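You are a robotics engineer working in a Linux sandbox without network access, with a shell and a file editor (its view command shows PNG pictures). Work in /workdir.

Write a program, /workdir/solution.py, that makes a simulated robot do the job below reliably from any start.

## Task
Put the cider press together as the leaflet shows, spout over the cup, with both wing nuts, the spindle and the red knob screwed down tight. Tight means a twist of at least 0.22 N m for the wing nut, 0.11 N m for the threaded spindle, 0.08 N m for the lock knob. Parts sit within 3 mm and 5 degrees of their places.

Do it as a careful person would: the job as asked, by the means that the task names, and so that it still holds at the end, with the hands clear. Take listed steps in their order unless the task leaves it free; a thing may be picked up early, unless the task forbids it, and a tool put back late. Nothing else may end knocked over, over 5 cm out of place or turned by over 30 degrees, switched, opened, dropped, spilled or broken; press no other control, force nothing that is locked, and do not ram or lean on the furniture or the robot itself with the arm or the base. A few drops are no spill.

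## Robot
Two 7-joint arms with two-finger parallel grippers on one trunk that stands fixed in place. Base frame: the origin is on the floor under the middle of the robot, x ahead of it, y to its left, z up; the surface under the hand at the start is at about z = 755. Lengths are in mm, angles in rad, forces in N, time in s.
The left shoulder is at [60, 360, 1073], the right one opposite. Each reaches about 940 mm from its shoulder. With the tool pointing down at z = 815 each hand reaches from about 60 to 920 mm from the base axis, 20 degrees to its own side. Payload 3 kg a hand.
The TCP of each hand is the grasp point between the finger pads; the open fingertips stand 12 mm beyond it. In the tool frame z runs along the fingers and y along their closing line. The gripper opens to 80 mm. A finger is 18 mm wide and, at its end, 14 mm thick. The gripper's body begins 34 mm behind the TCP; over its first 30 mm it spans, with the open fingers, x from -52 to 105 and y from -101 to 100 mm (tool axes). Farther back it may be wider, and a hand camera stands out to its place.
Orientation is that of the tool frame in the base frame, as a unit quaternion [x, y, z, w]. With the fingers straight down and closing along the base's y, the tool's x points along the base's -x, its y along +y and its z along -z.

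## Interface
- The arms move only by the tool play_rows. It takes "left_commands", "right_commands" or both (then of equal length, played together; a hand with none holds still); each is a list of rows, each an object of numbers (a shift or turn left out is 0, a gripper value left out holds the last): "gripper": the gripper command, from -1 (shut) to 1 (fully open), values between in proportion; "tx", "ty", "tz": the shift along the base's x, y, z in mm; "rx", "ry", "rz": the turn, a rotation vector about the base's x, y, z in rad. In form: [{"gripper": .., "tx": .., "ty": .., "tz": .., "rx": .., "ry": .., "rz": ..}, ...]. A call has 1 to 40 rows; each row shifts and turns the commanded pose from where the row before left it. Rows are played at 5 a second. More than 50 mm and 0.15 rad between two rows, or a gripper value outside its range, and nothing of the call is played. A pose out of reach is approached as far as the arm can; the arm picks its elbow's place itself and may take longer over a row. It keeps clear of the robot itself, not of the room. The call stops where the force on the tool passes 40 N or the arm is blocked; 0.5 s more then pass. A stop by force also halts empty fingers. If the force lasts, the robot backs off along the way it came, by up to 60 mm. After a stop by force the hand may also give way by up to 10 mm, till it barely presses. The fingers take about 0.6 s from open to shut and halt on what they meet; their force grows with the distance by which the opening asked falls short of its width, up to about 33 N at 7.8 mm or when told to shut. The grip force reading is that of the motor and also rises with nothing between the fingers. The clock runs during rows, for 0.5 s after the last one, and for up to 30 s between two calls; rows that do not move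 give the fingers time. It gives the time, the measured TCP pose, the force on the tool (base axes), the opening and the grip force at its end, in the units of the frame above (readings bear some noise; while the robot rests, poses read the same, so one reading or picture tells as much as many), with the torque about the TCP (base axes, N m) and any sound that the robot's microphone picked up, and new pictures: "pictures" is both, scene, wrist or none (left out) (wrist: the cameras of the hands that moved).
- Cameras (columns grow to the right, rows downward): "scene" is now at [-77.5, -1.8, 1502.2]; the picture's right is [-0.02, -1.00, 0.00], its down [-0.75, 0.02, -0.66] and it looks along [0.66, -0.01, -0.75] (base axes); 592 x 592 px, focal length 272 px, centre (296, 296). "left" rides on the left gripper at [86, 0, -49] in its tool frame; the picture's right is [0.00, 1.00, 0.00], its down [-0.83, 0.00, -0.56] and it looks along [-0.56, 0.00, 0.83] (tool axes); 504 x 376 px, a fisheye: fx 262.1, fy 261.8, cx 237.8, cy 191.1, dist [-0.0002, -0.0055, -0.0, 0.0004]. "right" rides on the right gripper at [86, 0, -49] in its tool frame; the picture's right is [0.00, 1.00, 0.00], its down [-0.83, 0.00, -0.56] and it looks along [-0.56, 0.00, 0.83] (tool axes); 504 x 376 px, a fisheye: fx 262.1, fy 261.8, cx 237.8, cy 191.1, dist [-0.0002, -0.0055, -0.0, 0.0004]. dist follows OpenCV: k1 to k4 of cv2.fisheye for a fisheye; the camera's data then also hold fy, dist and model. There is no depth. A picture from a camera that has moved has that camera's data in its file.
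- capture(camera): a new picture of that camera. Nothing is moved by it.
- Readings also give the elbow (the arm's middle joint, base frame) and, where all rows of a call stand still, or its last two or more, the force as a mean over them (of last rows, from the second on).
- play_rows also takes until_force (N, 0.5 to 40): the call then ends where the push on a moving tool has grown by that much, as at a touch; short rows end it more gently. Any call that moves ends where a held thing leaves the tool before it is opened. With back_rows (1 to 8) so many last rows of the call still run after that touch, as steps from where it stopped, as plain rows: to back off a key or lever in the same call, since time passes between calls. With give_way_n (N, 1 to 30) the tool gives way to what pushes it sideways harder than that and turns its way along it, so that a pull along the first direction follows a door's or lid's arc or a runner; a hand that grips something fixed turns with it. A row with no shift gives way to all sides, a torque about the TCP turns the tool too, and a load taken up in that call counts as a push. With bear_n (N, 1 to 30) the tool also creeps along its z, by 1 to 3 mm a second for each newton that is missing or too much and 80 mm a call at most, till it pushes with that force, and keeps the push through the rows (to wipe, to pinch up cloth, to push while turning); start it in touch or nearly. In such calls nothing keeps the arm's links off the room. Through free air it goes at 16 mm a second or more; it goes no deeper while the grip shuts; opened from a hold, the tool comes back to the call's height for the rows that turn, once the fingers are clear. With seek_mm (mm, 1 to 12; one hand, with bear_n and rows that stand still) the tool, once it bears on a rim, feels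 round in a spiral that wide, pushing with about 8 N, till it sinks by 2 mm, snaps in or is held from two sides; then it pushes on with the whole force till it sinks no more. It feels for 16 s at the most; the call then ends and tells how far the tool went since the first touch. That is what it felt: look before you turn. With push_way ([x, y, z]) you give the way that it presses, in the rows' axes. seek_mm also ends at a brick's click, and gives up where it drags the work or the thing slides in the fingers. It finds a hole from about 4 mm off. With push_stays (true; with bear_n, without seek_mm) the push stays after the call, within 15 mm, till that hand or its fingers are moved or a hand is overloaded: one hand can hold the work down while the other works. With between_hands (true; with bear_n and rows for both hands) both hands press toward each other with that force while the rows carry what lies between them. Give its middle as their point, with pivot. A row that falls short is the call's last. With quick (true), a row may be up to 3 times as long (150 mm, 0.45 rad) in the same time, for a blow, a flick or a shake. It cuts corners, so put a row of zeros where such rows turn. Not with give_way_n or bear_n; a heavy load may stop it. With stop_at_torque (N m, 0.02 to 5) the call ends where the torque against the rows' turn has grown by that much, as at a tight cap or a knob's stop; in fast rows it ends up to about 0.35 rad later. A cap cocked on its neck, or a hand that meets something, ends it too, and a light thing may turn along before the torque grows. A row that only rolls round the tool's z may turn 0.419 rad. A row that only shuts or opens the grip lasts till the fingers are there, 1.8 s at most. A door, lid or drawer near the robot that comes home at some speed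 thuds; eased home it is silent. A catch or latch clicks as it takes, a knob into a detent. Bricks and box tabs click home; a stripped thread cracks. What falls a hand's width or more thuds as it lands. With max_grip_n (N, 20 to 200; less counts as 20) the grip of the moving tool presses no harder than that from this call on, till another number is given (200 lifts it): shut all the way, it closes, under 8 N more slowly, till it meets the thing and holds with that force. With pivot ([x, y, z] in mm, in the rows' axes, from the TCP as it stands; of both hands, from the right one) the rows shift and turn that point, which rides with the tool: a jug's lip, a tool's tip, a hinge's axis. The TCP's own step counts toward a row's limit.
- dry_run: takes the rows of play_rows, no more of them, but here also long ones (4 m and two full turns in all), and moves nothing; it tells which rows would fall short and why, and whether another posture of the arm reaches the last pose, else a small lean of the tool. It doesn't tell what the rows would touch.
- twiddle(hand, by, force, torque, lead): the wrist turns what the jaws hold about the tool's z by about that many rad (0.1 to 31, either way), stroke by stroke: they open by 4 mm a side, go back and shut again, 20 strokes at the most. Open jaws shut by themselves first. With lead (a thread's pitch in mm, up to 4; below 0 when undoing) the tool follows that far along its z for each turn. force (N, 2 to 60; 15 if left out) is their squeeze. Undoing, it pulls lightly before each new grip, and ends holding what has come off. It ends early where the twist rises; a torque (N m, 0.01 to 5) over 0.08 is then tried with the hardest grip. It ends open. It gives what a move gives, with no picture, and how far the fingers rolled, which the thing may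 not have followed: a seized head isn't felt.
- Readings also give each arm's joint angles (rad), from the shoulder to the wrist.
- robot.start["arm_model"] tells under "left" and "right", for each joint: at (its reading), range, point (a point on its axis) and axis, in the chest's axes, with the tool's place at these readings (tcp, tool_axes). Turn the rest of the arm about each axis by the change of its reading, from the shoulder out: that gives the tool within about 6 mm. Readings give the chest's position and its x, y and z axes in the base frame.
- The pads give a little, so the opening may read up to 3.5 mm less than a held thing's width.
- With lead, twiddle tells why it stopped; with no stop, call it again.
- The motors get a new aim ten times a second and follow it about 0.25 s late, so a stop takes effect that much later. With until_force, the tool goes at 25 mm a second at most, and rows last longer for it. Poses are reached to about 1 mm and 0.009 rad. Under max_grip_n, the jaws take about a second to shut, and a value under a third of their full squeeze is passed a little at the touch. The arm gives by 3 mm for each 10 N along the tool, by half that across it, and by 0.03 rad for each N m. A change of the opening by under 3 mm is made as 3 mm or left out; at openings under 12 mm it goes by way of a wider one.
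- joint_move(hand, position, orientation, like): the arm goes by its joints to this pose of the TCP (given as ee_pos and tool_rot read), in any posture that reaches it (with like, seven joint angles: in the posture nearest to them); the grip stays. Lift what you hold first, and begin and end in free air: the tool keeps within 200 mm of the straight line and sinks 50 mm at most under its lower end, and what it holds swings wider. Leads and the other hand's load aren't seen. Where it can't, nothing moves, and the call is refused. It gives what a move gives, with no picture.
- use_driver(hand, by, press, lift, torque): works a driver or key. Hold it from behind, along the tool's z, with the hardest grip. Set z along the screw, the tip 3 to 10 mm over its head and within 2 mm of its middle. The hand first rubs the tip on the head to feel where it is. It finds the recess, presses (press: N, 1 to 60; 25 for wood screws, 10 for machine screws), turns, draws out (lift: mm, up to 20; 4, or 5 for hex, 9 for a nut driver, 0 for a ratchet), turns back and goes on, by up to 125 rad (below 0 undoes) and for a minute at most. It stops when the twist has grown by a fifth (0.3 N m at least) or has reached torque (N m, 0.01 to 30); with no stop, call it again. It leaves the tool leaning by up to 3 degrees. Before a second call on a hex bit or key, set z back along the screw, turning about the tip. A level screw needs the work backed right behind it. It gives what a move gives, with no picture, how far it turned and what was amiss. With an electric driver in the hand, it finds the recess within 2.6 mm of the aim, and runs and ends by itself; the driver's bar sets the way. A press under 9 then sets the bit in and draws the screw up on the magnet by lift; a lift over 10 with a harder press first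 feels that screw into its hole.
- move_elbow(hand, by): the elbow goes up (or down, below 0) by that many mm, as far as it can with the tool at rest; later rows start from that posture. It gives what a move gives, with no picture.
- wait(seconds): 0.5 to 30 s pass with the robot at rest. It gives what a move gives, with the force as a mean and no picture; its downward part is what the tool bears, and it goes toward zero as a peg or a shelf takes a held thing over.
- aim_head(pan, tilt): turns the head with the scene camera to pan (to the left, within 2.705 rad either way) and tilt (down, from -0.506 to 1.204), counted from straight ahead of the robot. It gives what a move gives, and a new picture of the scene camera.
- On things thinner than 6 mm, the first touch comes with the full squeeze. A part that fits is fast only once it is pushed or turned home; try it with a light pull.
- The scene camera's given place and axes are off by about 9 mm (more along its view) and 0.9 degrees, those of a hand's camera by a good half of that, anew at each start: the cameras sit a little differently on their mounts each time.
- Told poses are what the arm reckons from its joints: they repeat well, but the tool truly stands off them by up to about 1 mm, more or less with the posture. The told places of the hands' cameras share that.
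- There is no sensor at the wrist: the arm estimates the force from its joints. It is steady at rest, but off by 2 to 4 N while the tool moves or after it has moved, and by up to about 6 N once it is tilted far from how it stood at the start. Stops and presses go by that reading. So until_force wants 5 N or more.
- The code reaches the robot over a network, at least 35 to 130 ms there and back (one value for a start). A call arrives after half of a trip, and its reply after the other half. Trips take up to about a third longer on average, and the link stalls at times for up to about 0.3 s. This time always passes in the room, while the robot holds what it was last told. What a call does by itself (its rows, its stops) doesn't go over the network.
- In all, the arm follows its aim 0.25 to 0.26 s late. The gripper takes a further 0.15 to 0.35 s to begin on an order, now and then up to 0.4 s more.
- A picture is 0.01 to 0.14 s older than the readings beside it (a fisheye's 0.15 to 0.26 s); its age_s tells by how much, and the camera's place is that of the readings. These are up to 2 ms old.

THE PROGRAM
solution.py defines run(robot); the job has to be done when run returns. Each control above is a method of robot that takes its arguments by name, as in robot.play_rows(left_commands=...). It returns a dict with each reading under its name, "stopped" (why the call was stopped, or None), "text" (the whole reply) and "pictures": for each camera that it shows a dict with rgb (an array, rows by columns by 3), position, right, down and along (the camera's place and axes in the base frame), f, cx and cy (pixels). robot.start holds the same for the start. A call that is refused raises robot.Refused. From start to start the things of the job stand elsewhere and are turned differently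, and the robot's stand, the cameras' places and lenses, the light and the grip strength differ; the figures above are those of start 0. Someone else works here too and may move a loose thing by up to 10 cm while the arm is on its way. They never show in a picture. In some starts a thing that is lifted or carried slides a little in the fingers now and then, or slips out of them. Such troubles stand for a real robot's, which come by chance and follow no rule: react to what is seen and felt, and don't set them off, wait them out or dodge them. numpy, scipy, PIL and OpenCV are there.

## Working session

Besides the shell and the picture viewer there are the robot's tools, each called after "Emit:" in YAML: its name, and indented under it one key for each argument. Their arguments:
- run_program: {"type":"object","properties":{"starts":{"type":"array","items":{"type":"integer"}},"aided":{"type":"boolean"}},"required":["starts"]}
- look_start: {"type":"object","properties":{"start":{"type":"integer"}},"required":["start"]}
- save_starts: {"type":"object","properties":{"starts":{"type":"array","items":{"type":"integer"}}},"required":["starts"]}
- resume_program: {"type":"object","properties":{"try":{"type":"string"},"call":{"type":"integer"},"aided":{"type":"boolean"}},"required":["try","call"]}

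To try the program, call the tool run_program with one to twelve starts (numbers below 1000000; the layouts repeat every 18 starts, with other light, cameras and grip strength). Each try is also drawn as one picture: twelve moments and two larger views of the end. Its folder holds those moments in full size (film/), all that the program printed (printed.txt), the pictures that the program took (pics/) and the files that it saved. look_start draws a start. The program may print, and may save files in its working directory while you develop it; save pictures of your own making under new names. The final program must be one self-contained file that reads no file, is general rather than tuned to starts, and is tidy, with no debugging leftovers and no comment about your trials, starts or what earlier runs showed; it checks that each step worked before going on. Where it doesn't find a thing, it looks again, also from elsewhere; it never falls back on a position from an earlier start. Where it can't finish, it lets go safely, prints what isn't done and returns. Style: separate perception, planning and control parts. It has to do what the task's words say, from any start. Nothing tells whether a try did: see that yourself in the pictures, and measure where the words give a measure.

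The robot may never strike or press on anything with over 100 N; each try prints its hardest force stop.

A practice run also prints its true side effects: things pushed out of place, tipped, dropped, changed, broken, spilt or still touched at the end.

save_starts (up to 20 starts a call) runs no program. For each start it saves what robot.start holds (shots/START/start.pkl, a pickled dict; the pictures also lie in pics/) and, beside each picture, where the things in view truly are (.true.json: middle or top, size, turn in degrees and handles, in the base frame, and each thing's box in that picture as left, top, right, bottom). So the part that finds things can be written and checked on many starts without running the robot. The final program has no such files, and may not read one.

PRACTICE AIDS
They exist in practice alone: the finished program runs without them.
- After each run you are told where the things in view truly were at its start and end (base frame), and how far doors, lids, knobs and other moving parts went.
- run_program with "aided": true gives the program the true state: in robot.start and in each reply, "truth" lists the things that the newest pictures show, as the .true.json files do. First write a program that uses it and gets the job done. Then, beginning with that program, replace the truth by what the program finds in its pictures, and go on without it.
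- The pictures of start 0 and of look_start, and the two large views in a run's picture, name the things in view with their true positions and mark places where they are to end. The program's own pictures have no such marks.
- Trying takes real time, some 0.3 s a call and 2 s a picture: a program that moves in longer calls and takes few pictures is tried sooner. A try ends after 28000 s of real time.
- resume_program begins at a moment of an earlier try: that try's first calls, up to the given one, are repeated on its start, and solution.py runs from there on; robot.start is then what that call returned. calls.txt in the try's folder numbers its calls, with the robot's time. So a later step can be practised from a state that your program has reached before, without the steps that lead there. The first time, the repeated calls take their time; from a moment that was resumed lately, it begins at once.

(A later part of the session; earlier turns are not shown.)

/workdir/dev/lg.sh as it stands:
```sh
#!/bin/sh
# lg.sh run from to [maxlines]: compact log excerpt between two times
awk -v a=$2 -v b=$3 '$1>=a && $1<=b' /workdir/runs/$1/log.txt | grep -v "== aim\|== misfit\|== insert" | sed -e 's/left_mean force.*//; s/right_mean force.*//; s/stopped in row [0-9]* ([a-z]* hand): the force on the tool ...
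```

```bash
cd /workdir; sh dev/lg.sh 032_start6 1055 1135 70 200
```

```text
1055.9 [190] press frame p[133] [718. -119.3 877.2] y-0.1 t0.0 c1.4 e0.49 s0.2 err[0. 0.7 0.2] tilt0
1055.9 [191] track wheel p[133] [751.7 -118.3 1015.5] y60.1 t0.6 c1.5 e0.59 s1.0 err[1.7 0.7 -0.5] tilt0
1055.9 misfit 0.8 mm 0.6 deg
1055.9 == fetch knob (call 721)
1058.3 #722 join r -> [576.9 -167.6 1044.9] F[2.3 1.8 0.6] Tz0.09 o70.6 Q[0.351, 0.145, 0.019, 1.92, -0.042, 1.269, -0.656] stops so far: 3, the hardest at 40 N
1059.8 #723 join r -> [569.2 -165.4 907.8] F[1.3 0.7 3.3] Tz0.28 o70.6 Q[0.351, 0.408, 0.033, 1.902, -0.068, 1.213, -0.103] stops so far: 3, the hardest at 40 N
1063.3 #726 join r -> [496.1 -207.6 955.2] F[1. 1.9 -0.7] Tz-0.08 o70.6 Q[0.222, 0.005, 0.122, 2.353, -0.026, 0.969, -1.213] stops so far: 3, the hardest at 40 N
1065.5 #727 join r -> [590. -192. 903.7] F[1.4 2.7 1.4] Tz-0.11 o70.6 Q[0.188, 0.265, 0.119, 2.194, -0.054, 0.688, -2.271] stops so far: 3, the hardest at 40 N
1066.5 [192] find knob p[134, 135] [558.5 -172.9 769.9] y3.5 t0.0 c1.9 e0.65 s0.9 err[1.5 1.1 -0.1] tilt0
1066.5 GRASP knob right seat=True cost2.7 [0 0 0] w29.9 o44.8 out[[0.0, 0.0, 85.0]]
1070.2 #730 play r -> [589.7 -192.2 903.7] F[1.2 2.5 1.4] Tz-0.11 o44.6 
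1071.3 #731 join r -> [558.1 -174.3 848.8] F[1.6 2. 0.6] Tz0.1 o44.6 Q[0.213, 0.328, 0.138, 2.288, -0.08, 0.531, -2.529] stops so far: 3, the hardest at 40 N
1072.4 [193] track knob p[136] [557.9 -173.2 770.3] y3.9 t0.1 c1.9 e0.54 s0.9 err[0.9 0.8 0.3] tilt0
1073.4 #734 play r [-0.7 -0. -40.] -> [557.3 -173.2 807.9] F[1.9 1.3 1.4] Tz0.06 o44.6 stops so far: 3, the hardest at 40 N
1074.5 [194] track knob p[137] [558.8 -173.6 770.4] y3.7 t0.1 c1.4 e0.29 s0.8 err[1.8 0.4 0.4] tilt0
1076.3 #737 play r [0.9 -0.8 -29.2] until_force -> [558. -174.1 779.1] F[-0.1 0.4 2.8] Tz-0.04 o44.6 stops so far: 3, the hardest at 40 N
1077.5 #738 play r -> [557.9 -174.1 779.1] F[0. 0.4 2.4] Tz-0.06 o28.4 
1079.0 #739 play r [0. 0. 85.] -> [558. -175.3 864.3] F[1.3 -0.6 2.4] Tz0.07 o28.4 stops so far: 3, the hardest at 40 N
1080.1 [195] held knob p[138] [560.1 -174.1 856.2] y3.7 t0.3 c0.6 e0.65 s0.8 err[3.1 0.9 1.2] tilt0
1080.1 == seat knob (call 741)
1081.9 #742 join r -> [601.4 -169.7 1045.2] F[3.1 1.6 0.3] Tz-0.05 o28.4 Q[0.185, 0.105, 0.161, 2.007, -0.03, 1.035, -2.281] stops so far: 3, the hardest at 40 N
1084.0 #743 join r -> [750.2 -118.8 1078.6] F[1.1 1.3 1.3] Tz0.01 o28.4 Q[0.253, 0.621, 0.127, 1.155, -0.077, 1.372, -1.979] stops so far: 3, the hardest at 40 N
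1085.1 [196] held knob p[139] [751.5 -119.2 1071.2] y-30.4 t0.3 c0.6 e0.57 s0.8 err[2.5 -1.2 1.2] tilt0
1085.1 [197] press frame p[139] [718.2 -119.4 877.4] y0.1 t0.0 c1.2 e0.45 s0.3 err[0.2 0.6 0.4] tilt0
1085.1 [198] track beam p[139] [752.2 -119. 971.5] y0.0 t0.0 c0.8 e0.60 s0.6 err[2.2 0. -0.5] tilt0
1085.1 aim [0.7 0.1 -25.7] [0.3 0.1 0.] held [1.3 0.2 23.1] [-0.7 -0.1 -100.]
1086.6 #746 play r [0.7 0.1 -13.7] -> [750.6 -119.2 1065.6] F[1.6 -0.4 2.1] Tz-0.06 o28.4 stops so far: 3, the hardest at 40 N
1087.6 [199] held knob p[140] [752. -119.1 1057.6] y-30.5 t0.8 c0.6 e0.58 s0.8 err[2. -1.1 0.6] tilt0
1087.6 [200] press frame p[140] [718.2 -119.4 877.3] y0.1 t0.0 c1.4 e0.49 s0.3 err[0.2 0.6 0.3] tilt0
1087.6 [201] track beam p[140] [752.1 -118.6 971.4] y0.0 t0.0 c0.8 e0.60 s0.6 err[2.1 0.4 -0.6] tilt0
1087.6 aim [-0. 0.6 -12.2] [-0.3 -0.7 -0.] held [0.9 0.3 23.2] [1. -0.4 -100.]
1089.1 #749 play r [-0. 0.6 -4.2] R [-0.3 -0.7 -0.] -> [750.8 -118.3 1061.4] F[1. -0.2 1.9] Tz0.01 o28.4 stops so far: 3, the hardest at 40 N
1090.2 [202] held knob p[141] [752.4 -118.2 1053.3] y-30.5 t0.1 c0.7 e0.64 s0.8 err[2.4 -1.2 0.3] tilt1
1090.2 [203] press frame p[141] [718.2 -119.3 877.2] y0.1 t0.0 c1.2 e0.46 s0.2 err[0.2 0.7 0.2] tilt0
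1090.2 [204] track beam p[141] [752. -117.8 971.3] y0.0 t0.0 c0.9 e0.64 s0.6 err[2. 1.2 -0.7] tilt0
1090.2 aim [-0.4 0.4 -8.] [-0.1 -0. -0.] held [1.3 0.2 23.] [0.4 -0.5 -100.]
1091.5 #752 play r [-0.4 0.4 -2.] -> [750.9 -118.3 1059.7] F[0.8 -0.7 2.2] Tz0.02 o28.4 stops so far: 3, the hardest at 40 N
1092.5 [205] held knob p[142] [752.7 -118.4 1052.2] y-30.5 t0.1 c0.7 e0.63 s0.8 err[2.7 -1.4 1.2] tilt1
1092.5 [206] press frame p[142] [718.3 -119.3 877.3] y0.0 t0.0 c1.5 e0.45 s0.3 err[0.3 0.7 0.3] tilt0
1092.5 [207] track beam p[142] [752.1 -117.7 971.4] y0.0 t0.0 c1.0 e0.64 s0.6 err[2.1 1.3 -0.6] tilt0
1092.5 aim [-0.6 0.6 -6.8] [0.1 0. 0.] held [1.4 0.1 23.] [0.2 -0.7 -100.]
1093.8 #755 play r [-0.6 0.6 -2.3] -> [749.6 -117. 1057.4] F[1. -0.4 3.3] Tz-0.05 o28.4 stops so far: 3, the hardest at 40 N
1094.9 #756 play r [0. 0. -9.2] until_force -> [749.6 -116.9 1054.1] F[2.5 0.2 4.2] Tz-0.05 o28.4 stops so far: 3, the hardest at 40 N TOUCH
1096.0 #757 play r -> [749.5 -116.9 1054.1] F[2.3 0.1 3.8] Tz-0.04 o44.6 
1097.2 #758 play r [-0.4 0.1 55.] -> [749.6 -117.5 1108.5] F[-0.4 2.2 -1.2] Tz-0.16 o44.6 stops so far: 3, the hardest at 40 N
1098.2 [208] press frame p[143] [718.2 -119.5 877.4] y0.1 t0.0 c1.1 e0.51 s0.3 err[0.2 0.5 0.4] tilt0
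1098.2 [209] track knob p[143] [752. -117.5 1041.3] y-30.4 t0.1 c0.4 e0.19 s0.9 err[10. -18.5 14.3] tilt121
1098.2 misfit inf mm inf deg
1101.2 #761 join r -> [741.2 -136.6 1153.1] F[0.9 0.3 0.7] Tz-0.01 o44.6 Q[0.3, 0.579, 0.028, 1.03, -0.014, 1.532, -0.723] stops so far: 3, the hardest at 40 N
1105.3 #764 join r -> [733.4 -107.8 1154.4] F[1.3 0.8 1.6] Tz0.11 o44.6 Q[0.374, 0.59, -0.023, 1.009, 0.009, 1.539, 0.881] stops so far: 3, the hardest at 40 N
1106.4 [210] press frame p[143, 144, 145] [718. -119.4 877.1] y0.1 t0.1 c1.3 e0.49 s0.4 err[0. 0.6 0.1] tilt0
1106.4 [211] track knob p[143, 144, 145] [751.7 -117.4 1040.9] y-31.6 t0.5 c0.2 e0.19 s0.9 err[9.7 -18.4 13.9] tilt121
1106.4 misfit inf mm inf deg
1106.4 SETBACK the knob is not in its place
1106.4 == recover (call 766)
1108.3 #767 play r -> [733.5 -108. 1154.1] F[1.5 0.6 1.6] Tz0.11 o44.6 
1108.3 == fetch knob (call 767)
1109.2 #768 join r -> [743.2 -114. 1137.8] F[1.2 1.9 3.] Tz0.07 o44.6 Q[0.361, 0.616, -0.024, 1.009, 0.012, 1.513, 0.866] stops so far: 3, the hardest at 40 N
1113.3 #771 join r -> [746.4 -126.2 1137.6] F[0. 2.9 1.4] Tz-0.04 o44.6 Q[0.298, 0.614, 0.051, 1.014, -0.03, 1.517, -0.709] stops so far: 3, the hardest at 40 N
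1114.3 [212] find knob p[146, 147] [820.4 -116.7 869.9] y-0.2 t0.0 c2.0 e0.28 s0.4 err[78.4 -17.7 -157.1] tilt121
1117.3 #774 join r -> [748.2 -158.5 1069.5] F[1.1 1.7 3.6] Tz-0.07 o44.6 Q[0.269, 0.559, 0.024, 1.276, -0.016, 1.311, -0.225] stops so far: 3, the hardest at 40 N
1122.0 #777 join r -> [821.5 -118.5 1086.3] F[1.8 1.4 2.] Tz-0.18 o44.6 Q[0.398, 0.724, -0.051, 1.045, -0.286, 1.143, -2.164] stops so far: 3, the hardest at 40 N
1123.1 [213] find knob p[148, 149] NONE
1125.0 #780 join r -> [757.3 -119.1 1280.8] F[2.2 0.4 1.3] Tz-0.13 o44.6 Q[0.291, 0.436, 0.11, 1.044, -0.192, 1.309, -2.742] stops so far: 3, the hardest at 40 N
1130.3 #783 join r -> [669.9 -164.7 1261.7] F[0.4 2.2 1.2] Tz-0.13 o44.6 Q[0.283, 0.325, 0.037, 1.14, -0.012, 1.676, -0.206] stops so far: 3, the hardest at 40 N
1131.3 [214] find knob p[150, 151] NONE
1134.8 #786 join r -> [823.6 -267.5 1062.2] F[1.7 -0.6 1.4] Tz-0.12 o44.6 Q[0.101, 0.853, 0.04, 0.801, -0.031, 1.491, -1.438] stops so far: 3, the hardest at 40 N
```

```bash
cd /workdir; sh dev/lg.sh 032_start7 490 630 110 200
```

```text
 493.0 #333 play l -> [559.2 129.4 871.2] F[-1.4 0.4 -0.1] Tz-0.03 o52.0 
 494.3 #334 join l -> [560.7 138.5 849.8] F[-2. 1. -0.6] Tz0.17 o52.0 Q[0.436, 0.356, -0.019, 2.232, 0.009, 0.552, 1.044] stops so far: 1, the hardest at 40 N
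 495.3 [117] track nut 1 p[83] [563.7 140.3 775.4] y125.9 t90.1 c1.8 e0.69 s1.1 err[-0.3 -0.7 0.4] tilt90
 496.4 #337 play l [-0.3 -0.1 -40.] -> [560.5 138.5 809.7] F[-1.6 0.5 -0.4] Tz0.18 o52.0 stops so far: 1, the hardest at 40 N
 497.4 [118] track nut 1 p[84] [563.7 140.6 775.6] y126.3 t90.2 c1.7 e0.61 s1.0 err[-0.3 -0.4 0.6] tilt90
 499.4 #340 play l [0.3 -0. -32.5] until_force -> [561.2 138.4 779.6] F[-1.5 1.5 4.4] Tz0.15 o52.0 stops so far: 1, the hardest at 40 N
 501.0 #341 play l -> [561.4 138.7 779.6] F[-1.1 2.2 6.6] Tz0.11 o39.0 
 502.4 #342 play l [0. 0. 73.] -> [561.3 138.8 849.7] F[-0.9 1.3 -1.9] Tz0.06 o39.0 stops so far: 1, the hardest at 40 N
 503.4 [119] held nut 1 p[85] [563.2 139.8 846.9] y125.7 t91.0 c0.6 e0.61 s0.9 err[-0.8 -1.2 1.9] tilt90
 503.4 == seat nut 1 (call 344)
 506.9 #345 join l -> [575. 58. 869.] F[-1.5 1.3 -1.5] Tz0.18 o39.0 Q[0.651, 0.75, 0.005, 1.48, -0.38, 1.522, -0.473] stops so far: 2, the hardest at 40 N stopped (left hand): the force on the tool pa
 506.9 SETBACK a move was stopped: stopped (left hand): the force on the tool passed its limit at 40 N (the readings are from after the stop); the commanded pose is now the measured one
 506.9 == recover (call 345)
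 507.8 #346 play l [0. 0. 22.] -> [573.8 58.4 889.5] F[-5.6 2.3 -4.2] Tz-0.07 o39.0 stops so far: 2, the hardest at 40 N
 508.8 #347 play l [0. 0. 22.] -> [575.4 58. 913.1] F[-1.9 0.4 -1.3] Tz0.04 o39.0 stops so far: 2, the hardest at 40 N
 509.7 #348 play l [0. 0. 22.] -> [575.5 58.1 935.] F[-1. -0.1 -1.8] Tz0.19 o39.0 stops so far: 2, the hardest at 40 N
 510.6 #349 play l [0. 0. 22.] -> [575.3 58.1 956.8] F[-0.4 -0.2 -2.6] Tz0.11 o39.0 stops so far: 2, the hardest at 40 N
 511.6 #350 play l [0. 0. 22.] -> [575. 58.3 979.2] F[-1.6 0.3 -2.6] Tz0.08 o39.0 stops so far: 2, the hardest at 40 N
 511.6 == seat nut 1 (call 350)
 513.3 #351 join l -> [629.1 -51.1 1045.3] F[-1.4 3.3 -0.6] Tz-0.18 o39.0 Q[0.927, 0.691, -0.051, 1.333, -1.052, 1.583, -0.703] stops so far: 2, the hardest at 40 N
 515.1 #352 join l -> [697.8 -120.1 1024.8] F[-1.1 4.6 2.] Tz-0.48 o39.0 Q[1.012, 0.747, -0.244, 1.499, -1.803, 1.082, -0.801] stops so far: 2, the hardest at 40 N
 516.1 [120] held nut 1 p[86] [700.7 -119.7 1022.8] y-60.1 t0.3 c0.5 e0.53 s0.9 err[-1.3 0.3 1.8] tilt2
 516.1 [121] press frame p[86] [668.7 -21.1 878.1] y-0.3 t0.0 c0.4 e0.19 s0.1 err[-1.3 -2.1 1.1] tilt0
 516.1 SETBACK the press is not where it was
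 516.1 == recover (call 354)
 520.2 #355 join l -> [380.4 520.9 1129.9] F[-0.7 0.1 -1.5] Tz0.04 o39.0 Q[-0.295, -0.639, -0.141, 2.515, -0.087, 1.264, -0.387] stops so far: 2, the hardest at 40 N
 522.4 #356 join r -> [636.9 -130.4 1092.1] F[-0.8 0.1 2.3] Tz-0.13 o24.2 Q[0.302, 0.209, 0.084, 1.742, -0.021, 1.192, -0.656] stops so far: 2, the hardest at 40 N
 526.8 #359 join r -> [720. -20.7 1121.4] F[-1.9 -3.4 1.] Tz-0.06 o24.2 Q[0.414, 0.41, 0.117, 1.484, -0.288, 0.932, -2.492] stops so far: 2, the hardest at 40 N
 533.7 #362 join r -> [590.3 43.3 1092.7] F[-0.7 -0.7 1.5] Tz-0.15 o24.2 Q[0.63, 0.358, 0.024, 1.525, -0.009, 1.258, 1.175] stops so far: 2, the hardest at 40 N
 534.8 [122] press frame p[87, 88, 89] [667.5 -18.6 877.8] y-1.7 t0.1 c1.2 e0.42 s0.5 err[-2.5 0.4 0.8] tilt0
 534.8 == seat nut 1 (call 364)
 542.6 #365 join r -> [380. -521.1 1129.9] F[0.5 0.7 1.2] Tz-0.09 o24.2 Q[-0.298, -0.639, -0.14, 2.515, -0.089, 1.264, -0.384] stops so far: 2, the hardest at 40 N
 545.2 #366 join l -> [663.2 355.9 1151.4] F[-2.6 -2.9 0.] Tz-0.1 o0.0 Q[0.408, 0.213, -0.176, 1.71, -0.805, 1.492, -1.185] heard: thud stops so far: 2, the hardest at 40 N stopped (left hand): the he
 545.2 SETBACK a move was stopped: stopped (left hand): the held thing left the tool; the commanded pose is now the measured one
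 545.2 == recover (call 366)
 547.2 #367 play l -> [663.2 357.3 1150.9] F[-0.8 1.6 -1.6] Tz0.23 o14.0 
 547.2 == fetch nut 1 (call 367)
 549.2 #368 join l -> [656.9 366.8 879.6] F[-2.2 0.2 -0.2] Tz0.18 o14.0 Q[0.003, 0.408, -0.014, 2.042, 0.003, 0.693, -1.059] stops so far: 2, the hardest at 40 N
 553.3 #371 join l -> [672.7 362.9 879.5] F[-0.6 0.1 -0.8] Tz0.06 o14.0 Q[-0.068, 0.447, 0.065, 1.981, -0.038, 0.716, -2.601] stops so far: 2, the hardest at 40 N
 554.3 [123] find nut 1 p[90, 91] [704. 284.6 774.2] y57.0 t122.0 c1.7 e0.58 s0.8 err[-0. -1.4 0.2] tilt123
 557.5 #374 join l -> [714.6 290.7 869.2] F[0.6 0.1 -1.8] Tz0.08 o14.0 Q[0.024, 0.583, 0.087, 1.782, -0.068, 0.782, -2.473] stops so far: 2, the hardest at 40 N
 562.4 #377 join l -> [725.9 272.9 866.3] F[-1.4 -0.6 -2.1] Tz0.14 o14.0 Q[0.208, 0.846, -0.059, 1.279, -0.089, 1.377, -0.326] stops so far: 2, the hardest at 40 N
 563.4 [124] find nut 1 p[92, 93] [703.9 285.6 774.1] y56.8 t123.0 c1.9 e0.61 s1.0 err[-0.1 -0.4 0.1] tilt123
 563.4 GRASP nut 1 left seat=True cost9.2 [-110 1 0] w41.0 o51.5 out[[0.0, 0.0, 73.0]]
 566.4 #380 play l -> [725.9 272.9 866.4] F[-1.4 -0.6 -2.3] Tz0.14 o52.0 
 571.2 #381 join l -> [720.9 275.7 849.5] F[-1.7 0.7 -1.6] Tz0.19 o52.0 Q[-0.272, 0.829, 0.545, 1.501, -0.524, 1.171, -3.278] stops so far: 2, the hardest at 40 N
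 572.2 [125] track nut 1 p[94] [703.9 286.1 774.2] y56.5 t123.0 c1.7 e0.68 s1.1 err[-0.1 0.1 0.2] tilt123
 573.4 #384 play l [-7.8 4.8 -38.7] R [0. 0.2 -0.6] -> [713.3 280.7 810.1] F[-1.5 -0.3 -1.9] Tz0.18 o52.0 stops so far: 2, the hardest at 40 N
 574.4 [126] track nut 1 p[95] [703.8 286. 774.4] y56.1 t123.0 c1.8 e0.64 s1.1 err[-0.2 0. 0.4] tilt123
 576.4 #387 play l [-5.5 3.6 -31.2] until_force -> [707.6 283.4 781.3] F[-1.5 1.9 2.6] Tz0.07 o52.0 stops so far: 2, the hardest at 40 N
 578.1 #388 play l -> [707.8 283.1 781.3] F[-0.6 -0.4 3.2] Tz0.1 o40.2 
 579.4 #389 play l [0. 0. 73.] -> [707.3 283.9 853.] F[0. -0.5 -2.3] Tz-0.05 o40.2 stops so far: 2, the hardest at 40 N
 580.5 [127] held nut 1 p[96] [703.8 285.5 846.9] y56.2 t124.7 c0.6 e0.58 s1.1 err[0.8 -0.5 0.9] tilt122
 580.5 == seat nut 1 (call 391)
 582.7 #392 join l -> [708.1 283.9 955.2] F[-1.2 -0.5 -0.7] Tz0.17 o40.2 Q[-0.333, 0.642, 0.609, 1.532, -0.443, 1.318, -3.341] stops so far: 2, the hardest at 40 N
 585.1 #393 join l -> [734.2 177.1 1115.1] F[-2.7 2.2 -0.6] Tz-0.34 o40.2 Q[0.4, 0.473, 0.136, 1.491, -1.115, 1.443, -2.313] stops so far: 2, the hardest at 40 N
 586.6 #394 join l -> [721.3 129.2 1109.1] F[-2.5 0.2 0.3] Tz-0.18 o2.5 Q[0.585, 0.473, 0.01, 1.559, -1.227, 1.41, -2.021] heard: thud, thud stops so far: 2, the hardest at 40 N stopped (left hand): t
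 586.6 SETBACK a move was stopped: stopped (left hand): the held thing left the tool; the commanded pose is now the measured one
 586.6 == recover (call 394)
 587.5 #395 play l -> [722.1 132.9 1109.3] F[-2.3 2.2 0.5] Tz-0.11 o2.0 
 587.5 == fetch nut 1 (call 395)
 590.1 #396 join l -> [723.1 176.5 1019.] F[-1.2 0.4 -1.6] Tz0.0 o2.0 Q[0.215, 0.478, 0.07, 1.534, -0.037, 1.133, -1.281] stops so far: 2, the hardest at 40 N
 591.1 #397 join l -> [722.8 175.8 919.8] F[-1.1 0.9 -0.6] Tz0.11 o2.0 Q[0.211, 0.586, 0.072, 1.625, -0.051, 0.934, -1.272] stops so far: 2, the hardest at 40 N
 593.1 #400 join l -> [722.7 175.8 919.6] F[-1. 0.8 -0.7] Tz0.11 o2.0 Q[0.211, 0.586, 0.072, 1.627, -0.051, 0.934, -1.272] stops so far: 2, the hardest at 40 N
 594.1 [128] find nut 1 p[97, 98] [760.4 205.4 775.2] y17.6 t90.0 c1.9 e0.69 s1.1 err[0.4 -0.6 0.2] tilt90
 597.2 #403 join l -> [761. 217.4 870.2] F[-1. 0.4 -1.1] Tz0.07 o2.0 Q[0.154, 0.747, 0.059, 1.489, -0.051, 0.913, -1.346] stops so far: 2, the hardest at 40 N
 600.5 #406 join l -> [770.8 212.1 869.9] F[-0.4 0.1 -1.5] Tz0.03 o2.0 Q[0.124, 0.782, 0.105, 1.429, -0.091, 0.935, -2.365] stops so far: 2, the hardest at 40 N
 601.5 [129] find nut 1 p[99, 100] [760.1 205.9 775.3] y18.7 t90.0 c1.9 e0.62 s1.0 err[0.1 -0.1 0.3] tilt90
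 601.5 GRASP nut 1 left seat=True cost4.9 [90 0 0] w39.9 o51.5 out[[0.0, 0.0, 73.0]]
 604.4 #409 play l -> [770.8 212.1 869.9] F[-0.6 0.5 -1.3] Tz0.04 o51.5 
 607.0 #410 join l -> [759. 210.4 849.8] F[-2. 0. -0.9] Tz0.11 o51.5 Q[0.183, 0.777, 0.033, 1.494, -0.031, 0.873, -1.014] stops so far: 2, the hardest at 40 N
 608.0 [130] track nut 1 p[101] [760.2 205.6 775.3] y18.4 t89.9 c1.8 e0.65 s1.1 err[0.2 -0.4 0.3] tilt90
 609.0 #413 play l [0.2 -0.5 -40.] -> [759.5 210.5 809.4] F[-2.3 -0.5 -1.1] Tz0.05 o51.5 stops so far: 2, the hardest at 40 N
 610.1 [131] track nut 1 p[102] [760.4 205.8 775.5] y19.1 t89.9 c1.6 e0.52 s1.0 err[0.4 -0.2 0.5] tilt90
 612.0 #416 play l [0.1 -0.4 -31.8] R [-0.1 0. 0.9] until_force -> [760.2 209.9 779.6] F[-1.7 0.9 1.5] Tz0.29 o51.2 stops so far: 2, the hardest at 40 N
 613.7 #417 play l -> [759.9 209.5 779.6] F[-2.5 0.8 2.9] Tz0.27 o39.0 
 615.1 #418 play l [0. 0. 73.] -> [758.6 210.1 850.8] F[-1.9 0.1 -1.1] Tz0.05 o29.0 stops so far: 2, the hardest at 40 N stopped in row 4 (left hand): the held thing left the tool; the commanded pose 
 615.1 SETBACK a move was stopped: stopped in row 4 (left hand): the held thing left the tool; the commanded pose is now the measured one
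 615.1 == recover (call 418)
 615.1 == seat nut 1 (call 418)
 616.5 #419 join l -> [758.5 212.2 950.8] F[-0.5 -0.3 -2.] Tz0.02 o0.0 Q[0.166, 0.628, 0.054, 1.471, -0.035, 1.038, -1.007] stops so far: 2, the hardest at 40 N
 618.6 #420 join l -> [669.2 131.4 1045.3] F[-1.3 2.5 -0.6] Tz-0.16 o0.0 Q[0.586, 0.262, -0.068, 1.922, -1.03, 0.972, -0.895] stops so far: 2, the hardest at 40 N
 620.8 #421 join l -> [695. -118.6 1025.4] F[-1.9 3.7 2.1] Tz-0.45 o0.0 Q[0.941, 0.653, -0.202, 1.621, -2.073, 0.929, -0.653] stops so far: 2, the hardest at 40 N
 621.8 SETBACK the nut 1 has slipped out
 621.8 == recover (call 423)
 623.0 #424 play l -> [695. -118.4 1025.6] F[-1.9 3.8 2.] Tz-0.45 o14.0 
 623.0 == fetch nut 1 (call 424)
 626.4 #425 join l -> [562.5 392.5 1194.7] F[-2.1 2.1 -0.1] Tz-0.18 o14.0 Q[0.374, -0.309, -0.14, 2.258, -1.058, 1.236, -0.583] stops so far: 2, the hardest at 40 N
 628.4 #426 join l -> [380.8 520.2 1130.1] F[-1.3 0.2 -1.2] Tz0.18 o14.0 Q[-0.298, -0.639, -0.138, 2.515, -0.082, 1.26, -0.38] stops so far: 2, the hardest at 40 N
```

```bash
cd /workdir; sh dev/lg.sh 032_start7 715 845 90 180; for n in 0 3 12 14 16 17 6; do grep -B3 "passed its limit\|was blocked" runs/032_start$n/log.txt | grep -v SETBACK | grep "#\|==" | sed 's/stops so far.*N stopped/STOP/; s/  */ /g' | cut -c1-200 | sed "s/^/$n: /" | grep STOP; done
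```

```text
 717.1 #485 play l -> [730.8 225.9 916.6] F[-1.2 -0.5 -1.1] Tz0.09 o52.0 
 719.3 #486 join l -> [764.2 218.1 854.3] F[-0.3 0.1 -0.5] Tz0.1 o52.0 Q[0.082, 0.761, 0.11, 1.532, 0.12, 0.808, -1.356] stops so far: 2, the hardest at 40 N
 720.3 [141] track nut 1 p[122] [765.7 204.5 777.7] y8.1 t0.0 c1.0 e0.62 s1.0 err[-0.3 -0.5 -0.3] tilt0
 721.5 #489 play l [1. -7. -39.2] -> [765.2 211. 815.4] F[-0.1 -0.1 -0.9] Tz-0.01 o52.0 stops so far: 2, the hardest at 40 N
 722.6 [142] track nut 1 p[123] [765.4 204.5 777.8] y8.1 t0.0 c0.9 e0.59 s1.1 err[-0.6 -0.5 -0.2] tilt0
 724.4 #492 play l [0.6 -5.4 -29.6] until_force -> [765.7 205.4 785.6] F[-1.4 -0.2 -0.8] Tz0.21 o52.0 stops so far: 2, the hardest at 40 N
 726.1 #493 play l -> [765.6 205.5 785.4] F[-1.7 -0.8 -1.5] Tz0.16 o40.0 
 727.4 #494 play l [0. 0. 73.] -> [765.3 205.6 857.9] F[-1. -0.2 -2.2] Tz0.05 o40.0 stops so far: 2, the hardest at 40 N
 728.5 [143] held nut 1 p[124] [765. 205.3 852.2] y7.5 t1.6 c1.4 e0.64 s1.1 err[0. 0.3 1.2] tilt1
 728.5 == seat nut 1 (call 496)
 730.0 #497 join l -> [766.3 205.6 1045.4] F[-0.8 -0.6 -0.8] Tz0.08 o40.0 Q[0.068, 0.546, 0.145, 1.384, 0.101, 1.157, -1.283] stops so far: 2, the hardest at 40 N
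 731.9 #498 join l -> [699. -119.5 1029.6] F[-1.8 0.9 -1.6] Tz-0.01 o40.0 Q[0.585, 0.792, 0.082, 1.042, -0.009, 1.129, -0.435] stops so far: 2, the hardest at 40 N
 733.0 [144] held nut 1 p[125] [698.7 -119.4 1022.6] y28.3 t0.9 c0.1 e0.61 s1.1 err[-0.3 0.6 0.6] tilt1
 733.0 [145] press frame p[125] [667.6 -19.8 877.7] y-1.6 t0.0 c1.1 e0.22 s0.2 err[-2.4 -0.8 0.7] tilt0
 733.0 SETBACK the press is not where it was
 733.0 == recover (call 500)
 736.7 #501 join l -> [380. 521. 1129.5] F[-1.3 -1.2 -1.3] Tz0.03 o40.0 Q[-0.295, -0.639, -0.141, 2.515, -0.091, 1.264, -0.38] stops so far: 2, the hardest at 40 N
 738.8 #502 join r -> [638.4 -130.6 1091.9] F[-0.2 -0.4 1.] Tz-0.27 o24.2 Q[0.314, 0.215, 0.07, 1.735, -0.016, 1.196, -0.66] stops so far: 2, the hardest at 40 N
 743.2 #505 join r -> [721.1 -20.6 1121.1] F[-0.9 -2.1 1.2] Tz-0.04 o24.2 Q[0.45, 0.412, 0.073, 1.482, -0.272, 0.927, -2.505] stops so far: 2, the hardest at 40 N
 750.1 #508 join r -> [591.8 43.6 1092.8] F[-0.2 -1.8 0.7] Tz-0.27 o24.2 Q[0.593, 0.361, 0.068, 1.524, -0.03, 1.258, 1.189] stops so far: 2, the hardest at 40 N
 751.2 [146] press frame p[126, 127, 128] [667.7 -18.6 877.6] y-1.6 t0.1 c1.1 e0.42 s0.5 err[-2.3 0.4 0.6] tilt0
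 751.2 == seat nut 1 (call 510)
 758.8 #511 join r -> [380.2 -521.1 1130.2] F[1.4 1. -1.] Tz-0.02 o24.2 Q[-0.298, -0.641, -0.141, 2.515, -0.086, 1.26, -0.384] stops so far: 2, the hardest at 40 N
 762.1 #512 join l -> [699.8 -119.5 1029.6] F[-1.2 0.9 -1.8] Tz0.11 o40.0 Q[0.592, 0.775, 0.08, 1.077, -0.052, 1.091, -0.147] stops so far: 2, the hardest at 40 N
 763.1 [147] held nut 1 p[129] [699.3 -119.9 1022.3] y43.8 t0.7 c-0.1 e0.59 s1.1 err[-0.7 0.1 0.3] tilt1
 763.1 [148] press frame p[129] [668. -20.1 877.6] y-1.2 t0.0 c0.6 e0.29 s0.2 err[-2. -1.1 0.6] tilt0
 763.1 [149] track frame p[129] [668.2 -19.7 877.6] y-1.2 t0.0 c1.6 e0.53 s0.1 err[-1.8 -0.7 0.6] tilt0
 763.1 aim [1.1 -0.4 -25.3] [-0.5 0.4 -0.] held [3.5 -0.3 17.] [-19.9 1.2 -98.]
 764.4 #515 play l [1.1 -0.4 -13.8] R [-0.5 0.4 -0.] -> [700.8 -120. 1015.6] F[-1.4 0.3 -1.4] Tz0.03 o40.0 stops so far: 2, the hardest at 40 N
 765.4 [150] held nut 1 p[130] [700.4 -120.5 1008.5] y44.0 t0.1 c-0.1 e0.58 s1.1 err[-0.6 0.5 0.5] tilt1
 765.4 [151] press frame p[130] [668.4 -19.6 877.6] y-1.2 t0.0 c0.6 e0.30 s0.2 err[-1.6 -0.6 0.6] tilt0
 765.4 [152] track frame p[130] [668.4 -19.4 877.6] y-1.2 t0.0 c1.5 e0.50 s0.1 err[-1.6 -0.4 0.6] tilt0
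 765.4 aim [0.2 0.4 -11.5] [-0.1 0. 0.] held [3.4 -0.2 17.1] [-20. 1. -98.]
 767.0 #518 play l [0. 0. -16.5] until_force -> [700.7 -119.8 1008.3] F[-1.7 0.4 -0.5] Tz0.14 o40.0 stops so far: 2, the hardest at 40 N TOUCH
 768.2 #519 play l -> [700.6 -119.8 1008.2] F[-1.7 0.5 -0.6] Tz0.14 o51.0 
 769.3 #520 play l [-7.9 7.4 53.9] -> [693.3 -112.7 1062.2] F[-1. 0.5 -0.8] Tz-0.03 o51.0 stops so far: 2, the hardest at 40 N
 770.4 [153] press frame p[131] [668.2 -19.6 877.8] y-1.2 t0.0 c1.3 e0.32 s0.3 err[-1.8 -0.6 0.8] tilt0
 770.4 [154] track nut 1 p[131] [700.7 -121.3 1000.1] y43.3 t0.7 c0.5 e0.54 s1.1 err[-0.3 0.7 1.1] tilt8
 770.4 misfit 3.2 mm 0.7 deg
 775.2 #523 join l -> [679.4 -120. 1104.8] F[-0.9 2.2 -1.4] Tz-0.1 o51.0 Q[0.62, 0.604, 0.129, 1.211, -0.372, 1.058, -2.286] stops so far: 2, the hardest at 40 N
 782.8 #526 join l -> [701. -99. 1105.1] F[-0.9 0.8 -1.3] Tz0.16 o51.0 Q[0.86, 0.777, -0.565, 0.986, 0.749, 1.335, 1.904] stops so far: 2, the hardest at 40 N
 783.9 [155] press frame p[131, 132, 133] [668.4 -19.5 877.8] y-1.4 t0.0 c1.3 e0.39 s0.3 err[-1.6 -0.5 0.8] tilt0
 783.9 [156] track nut 1 p[131, 132, 133] [701.6 -122. 999.1] y43.5 t1.4 c1.0 e0.50 s1.1 err[0.6 0. 0.1] tilt8
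 783.9 misfit 2.9 mm 1.4 deg
 783.9 SETBACK the nut 1 is not in its place
 783.9 == recover (call 528)
 787.6 #529 play l -> [701. -99. 1105.1] F[-1.1 1. -1.5] Tz0.16 o51.0 
 787.6 == fetch nut 1 (call 529)
 791.6 #530 join l -> [380.1 520.9 1129.8] F[-0.9 0.2 -1.5] Tz0.2 o51.0 Q[-0.298, -0.641, -0.141, 2.517, -0.084, 1.26, -0.386] stops so far: 2, the hardest at 40 N
 794.0 #531 join r -> [696.3 -132. 1094.1] F[-1.2 -0.1 0.7] Tz-0.18 o24.2 Q[0.264, 0.391, 0.099, 1.477, -0.042, 1.276, -0.674] stops so far: 2, the hardest at 40 N
 798.1 #534 join r -> [712.1 -128.7 1093.8] F[-1.2 0.3 0.4] Tz-0.32 o24.2 Q[0.251, 0.452, 0.117, 1.386, -0.056, 1.306, -2.246] stops so far: 2, the hardest at 40 N
 799.1 [157] find nut 1 p[134, 135] [700.9 -121.1 999.3] y40.3 t0.0 c1.7 e0.42 s0.9 err[-0.1 0.9 0.3] tilt8
 799.1 == screw nut 1 (call 536)
 803.9 #537 play r -> [712.1 -128.7 1093.8] F[-1.2 0.3 0.3] Tz-0.33 o50.2 
 808.4 #538 join r -> [700.7 -121.4 1026.3] F[-0.8 -1.1 0.4] Tz-0.18 o50.2 Q[0.318, 0.456, 0.047, 1.55, -0.023, 1.138, 0.489] stops so far: 2, the hardest at 40 N
 809.4 [158] press frame p[136] [667.7 -18.6 877.6] y-1.1 t0.0 c0.9 e0.36 s0.5 err[-2.3 0.4 0.6] tilt0
 810.4 #541 play r [-0.3 1.1 0.3] -> [700.6 -120.2 1026.5] F[-1.9 -2.1 0.] Tz-0.3 o50.2 stops so far: 2, the hardest at 40 N
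 811.5 [159] press frame p[137] [667.9 -18.8 877.7] y-1.0 t0.0 c1.0 e0.36 s0.5 err[-2.1 0.2 0.7] tilt0
 812.5 #544 play r [0. 0. 0.2] -> [700.7 -120.2 1027.6] F[-1. -0.7 0.3] Tz-0.37 o50.2 stops so far: 2, the hardest at 40 N
 813.6 #545 play r R [0. 0. -46.3] -> [700.3 -120. 1027.] F[-1.2 -0.3 0.7] Tz-0.15 o50.2 stops so far: 2, the hardest at 40 N
 815.2 #546 play r R [0. 0. 94.] -> [699.9 -119.9 1026.9] F[-1.2 0. 0.4] Tz-0.11 o50.2 stops so far: 2, the hardest at 40 N
 816.7 #547 play r [0. 0. -24.] until_force -> [700.4 -120.1 1005.4] F[-1.8 -1.9 4.7] Tz0.11 o50.2 stops so far: 2, the hardest at 40 N
 816.7 == tighten_winged right nut 1 (call 547)
 818.3 #548 play r -> [700.3 -120.6 1003.6] F[-1.3 -1. 0.5] Tz0.03 o18.0 
 819.9 #549 play r [0. 0. -0.3] R [0. 0. -91.8] stop_at_torque -> [699.9 -120.2 1002.3] F[-0.7 -0.4 0.8] Tz-0.34 o18.0 stops so far: 2, the hardest at 40 N
 821.0 #550 play r -> [699.9 -120.4 1002.4] F[0.1 -0.5 0.6] Tz-0.37 o50.0 
 823.2 #551 play r R [0. 0. 176.] -> [700.3 -119.8 1002.5] F[-1.3 -1. -0.4] Tz-0.24 o50.0 stops so far: 2, the hardest at 40 N
 824.6 #552 play r -> [700.4 -120.2 1002.5] F[0.3 0. -0.5] Tz-0.19 o0.0 
 824.6 SETBACK the fingers missed the nut 1
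 824.6 == recover (call 552)
 825.7 #553 play r -> [700.4 -120.1 1002.5] F[0.3 0.2 -0.7] Tz-0.18 o14.0 
 826.7 #554 play r [0. -0.2 22.] -> [700.2 -120.1 1024.4] F[-0.9 0.4 -0.2] Tz-0.27 o14.0 stops so far: 2, the hardest at 40 N
 827.6 #555 play r [0. -0.2 22.] -> [699.9 -120.3 1046.5] F[0. -1.1 -0.6] Tz-0.26 o14.0 stops so far: 2, the hardest at 40 N
 827.6 == screw nut 1 (call 555)
 828.8 #556 play r -> [699.9 -120.3 1046.4] F[0. -1.1 -0.7] Tz-0.25 o50.0 
 832.5 #557 join r -> [700.5 -120.1 1026.7] F[-1.3 -0.8 1.6] Tz-0.24 o50.0 Q[0.3, 0.457, 0.07, 1.546, -0.031, 1.141, 0.496] stops so far: 2, the hardest at 40 N
 833.6 [160] press frame p[138] [667.7 -18.4 877.5] y-1.0 t0.0 c1.3 e0.46 s0.4 err[-2.3 0.6 0.5] tilt0
 834.6 #560 play r [-0.1 0.2 0.1] -> [700.4 -120.1 1026.6] F[-0.2 0. 0.] Tz-0.26 o50.0 stops so far: 2, the hardest at 40 N
 835.6 [161] press frame p[139] [667.6 -18.7 877.6] y-1.0 t0.0 c1.2 e0.47 s0.5 err[-2.4 0.3 0.6] tilt0
 836.6 #563 play r [-0.1 0.1 0.2] -> [700.4 -120.2 1026.8] F[-0.6 -1.3 0.6] Tz-0.28 o50.0 stops so far: 2, the hardest at 40 N
 837.8 #564 play r R [0. 0. -46.] -> [700.6 -120.6 1026.9] F[-0.6 -1.5 1.4] Tz-0.21 o50.0 stops so far: 2, the hardest at 40 N
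 839.3 #565 play r R [0. 0. 93.9] -> [700.1 -120.6 1026.9] F[-1.6 -0.3 1.2] Tz-0.26 o50.0 stops so far: 2, the hardest at 40 N
 840.8 #566 play r [0. 0. -24.] until_force -> [700.2 -120.1 1003.] F[-1.5 -0.3 1.4] Tz-0.18 o50.0 stops so far: 2, the hardest at 40 N
 840.8 == tighten_winged right nut 1 (call 566)
 842.0 #567 play r -> [700.2 -120.1 1003.1] F[-1.4 -0.2 1.5] Tz-0.18 o0.0 
 842.0 SETBACK the fingers missed the nut 1
 842.0 == recover (call 567)
 842.9 #568 play r -> [700.2 -120.1 1003.1] F[-1.5 -0.2 1.4] Tz-0.18 o14.0 
 843.9 #569 play r [-0.1 0.2 22.] -> [700.3 -120.4 1025.2] F[-1.3 0.6 -2.5] Tz-0.25 o14.0 stops so far: 2, the hardest at 40 N
 844.8 #570 play r [-0.1 0.2 22.] -> [700. -119.6 1047.4] F[-0.6 -1.4 -0.9] Tz-0.41 o14.0 stops so far: 2, the hardest at 40 N
0:  774.8 #479 join l -> [512.1 -49.7 953.7] F[-0.1 3.1 -0.3] Tz0.0 o29.1 q7=-1.71 Q[0.579, 0.316, 0.236, 1.99, -0.525, 0.866, -1.71] STOP (left hand): the force on the tool passed its limit at 40 N (the
0:  892.1 #553 join l -> [277.5 120.4 908.8] F[-2.9 -1.3 -2.6] Tz-0.27 o39.0 q7=0.21 Q[0.337, 0.222, 0.377, 2.321, 0.134, 1.548, 0.208] the left wrist leant on something, up to 22 N STOP (left hand): the
3:  778.2 #424 play r [ 4.7 9.3 -31. ] until_force -> [ 637.2 -140.9 781.6] F[ 0. -0.4 -0.4] Tz0.06 o50.0 q7=1.55 STOP in row 1 (right hand): the force on the tool passed its limit at 40 N (the readings 
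12:  391.2 #259 play l -> [619.9 188.7 779.4] F[ 2.6 -0.1 0.8] Tz-0.03 o47.7 q7=-2.88 left_mean force: [-0.58, 1.21, 5.37] right_mean force: [1.66, 1.19, -1.87] STOP in row 1 (left hand): the force on the
14:  348.6 #248 play r [ 0.8 -0.1 -32.6] until_force -> [ 604.7 -234.9 779.6] F[-1. 1.4 0.8] Tz-0.03 o50.9 q7=-0.18 STOP in row 1 (right hand): the force on the tool passed its limit at 40 N (the readings
16:  220.2 #98 play r [ 10.9 0.6 -31. ] R [0.3 0.4 0.5] until_force -> [658.5 -19.6 781.9] F[-2.7 0.1 0. ] Tz0.11 o80.1 q7=0.86 STOP in row 1 (right hand): the force on the tool passed its limit at 40 N (
16:  557.5 #374 join r -> [601.2 -6.8 889.2] F[-2.9 -1.9 2.4] Tz-0.19 o39.4 q7=-0.71 Q[0.593, 0.611, 0.019, 1.637, -0.147, 1.094, -0.707] STOP (right hand): the force on the tool passed its limit at 40 N 
16: 1007.0 #671 play r [ 6.7 1.2 -31.3] until_force -> [ 555.5 -188.4 774.4] F[-0.2 -0.8 -0.8] Tz0.1 o41.4 q7=1.20 STOP in row 1 (right hand): the force on the tool passed its limit at 40 N (the readings 
17:  480.5 #337 play l -> [508.3 219.5 778.9] F[-1.4 -0.3 -1. ] Tz0.01 o45.6 q7=1.29 left_mean force: [-0.66, 0.06, 7.97] right_mean force: [0.61, -1.74, 0.36] STOP in row 1 (left hand): the force on the 
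6:  461.9 #320 play l [ -0.2 -0.1 -32.4] R [-0. 0. -0.5] until_force -> [613. 44.4 779.1] F[-0.3 0.6 0.1] Tz0.21 o51.2 q7=-1.54 STOP in row 1 (left hand): the force on the tool passed its limit at 40 N (
6:  620.4 #429 play r -> [ 590. -267.1 778.6] F[2.6 1. 1.6] Tz0.06 o49.8 q7=-0.17 left_mean force: [1.42, 0.54, -2.14] right_mean force: [0.48, 2.38, 6.84] STOP in row 1 (right hand): the force on the to
6:  853.0 #582 join r -> [ 602.1 -250.9 884. ] F[-0.1 -0.5 -0.9] Tz0.03 o10.9 q7=0.30 Q[-0.009, 0.724, 0.148, 1.504, 0.159, 1.669, 0.297] the right wrist leant on something, up to 41 N STOP (right hand):
```

```bash
cd /workdir; ls runs/032_start7 | grep -v "snap_\|state_\|plan_"; sed -n '345,346p' runs/032_start7/calls.txt | cut -c1-600; for p in "0 765 776" "0 885 893" "16 550 558" "6 843 854"; do set -- $p; echo "-- $1"; sh dev/lg.sh 032_start$1 $2 $3 12 210 | sed 's/stops so far.*N//'; done
```

```text
calls.txt
film
film.png
log.txt
pics
printed.txt
seen.pkl
solution.py
345 506.9 s joint_move
346 507.8 s play_rows
-- 0
 770.3 #477 play l -> [380.7 520.6 1130.] F[-0.8 1.9 -2.4] Tz0.02 o29.1 
 772.0 #478 join r -> [379.8 -521.4 1130.4] F[-0.6 -1.5 1.6] Tz-0.01 o24.2 Q[-0.3, -0.641, -0.138, 2.515, -0.089, 1.264, -0.384]
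 774.8 #479 join l -> [512.1 -49.7 953.7] F[-0.1 3.1 -0.3] Tz0.0 o29.1 Q[0.579, 0.316, 0.236, 1.99, -0.525, 0.866, -1.71]  stopped (left hand): the force on the tool passed i
 774.8 SETBACK a move was stopped: stopped (left hand): the force on the tool passed its limit at 40 N (the readings are from after the stop); the commanded pose is now the measured one
 774.8 == recover (call 479)
 775.6 #480 play l -> [512.3 -49.2 954.1] F[1. 1.7 -1.] Tz0.0 o29.1 
-- 0
 885.0 [148] held nut 2 p[119] [336.4 97.2 849.] y71.2 t92.2 c0.8 e0.53 s1.0 err[0.4 -0.8 1.] tilt90
 885.0 == seat nut 2 (call 551)
 887.8 #552 join l -> [276.2 62.7 920.7] F[-1.1 0.4 -1.1] Tz0.05 o39.0 Q[0.684, -0.323, 0.314, 2.908, -0.028, 0.401, -2.463] 
 892.1 #553 join l -> [277.5 120.4 908.8] F[-2.9 -1.3 -2.6] Tz-0.27 o39.0 Q[0.337, 0.222, 0.377, 2.321, 0.134, 1.548, 0.208] the left wrist leant on something, up to 22 N  st
 892.1 SETBACK a move was stopped: stopped (left hand): the arm was blocked (hand on something outside); the commanded pose is now the measured one
 892.1 == recover (call 553)
-- 16
 552.5 #372 join r -> [635.6 -249.8 885.7] F[0.4 -0.9 -3.3] Tz0.04 o39.4 Q[0.178, 0.328, 0.0, 2.22, 1.07, 0.435, 1.365] 
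 555.5 #373 join r -> [568.2 -83. 955.5] F[-0.6 -1.4 -2.] Tz0.16 o39.4 Q[0.49, 0.194, -0.002, 2.168, 0.101, 0.682, 0.145] 
 557.5 #374 join r -> [601.2 -6.8 889.2] F[-2.9 -1.9 2.4] Tz-0.19 o39.4 Q[0.593, 0.611, 0.019, 1.637, -0.147, 1.094, -0.707]  stopped (right hand): the force on the tool pass
 557.5 SETBACK a move was stopped: stopped (right hand): the force on the tool passed its limit at 40 N (the readings are from after the stop); the commanded pose is now the measured one
 557.5 == recover (call 374)
-- 6
 843.8 #575 play r [11.4 17.5 -23.8] R [0. -0.1 -0.9] until_force -> [695.4 -313.6 781.1] F[-0.9 0.3 1.8] Tz0.21 o21.1  TOUCH
 844.5 #576 play r [0. 0. 0.7] -> [695.5 -313.7 781.1] F[-0.6 0.5 1.5] Tz0.2 o21.1 
 845.7 #577 play r -> [695.5 -313.8 781.2] F[-0.9 1.1 1.3] Tz0.23 o10.6 
 847.0 #578 play r [0. 0. 73.] -> [695.5 -313.3 854.6] F[0.4 1.3 -2.6] Tz0.03 o10.9 
 848.1 [154] held spindle p[111] [723. -276.1 850.9] y-32.9 t84.2 c1.4 e0.54 s0.9 err[1. 0.9 0.9] tilt85
 848.1 == lay_down spindle (call 580)
 850.3 #581 join r -> [653.7 -372.3 925.6] F[0.6 -2.3 -1.1] Tz0.21 o10.9 Q[-0.162, 0.279, 0.038, 2.19, 1.283, 0.688, 1.021] 
 853.0 #582 join r -> [602.1 -250.9 884.] F[-0.1 -0.5 -0.9] Tz0.03 o10.9 Q[-0.009, 0.724, 0.148, 1.504, 0.159, 1.669, 0.297] the right wrist leant on something, up to 41 N  s
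 853.0 SETBACK a move was stopped: stopped (right hand): the force on the tool passed its limit at 40 N (the readings are from after the stop); the commanded pose is now the measured one
 853.0 == recover (call 582)
 854.0 #583 play r [0. 0. 22.] -> [602.4 -250.8 906.2] F[1.9 -0.1 -0.4] Tz-0.01 o10.9 
```

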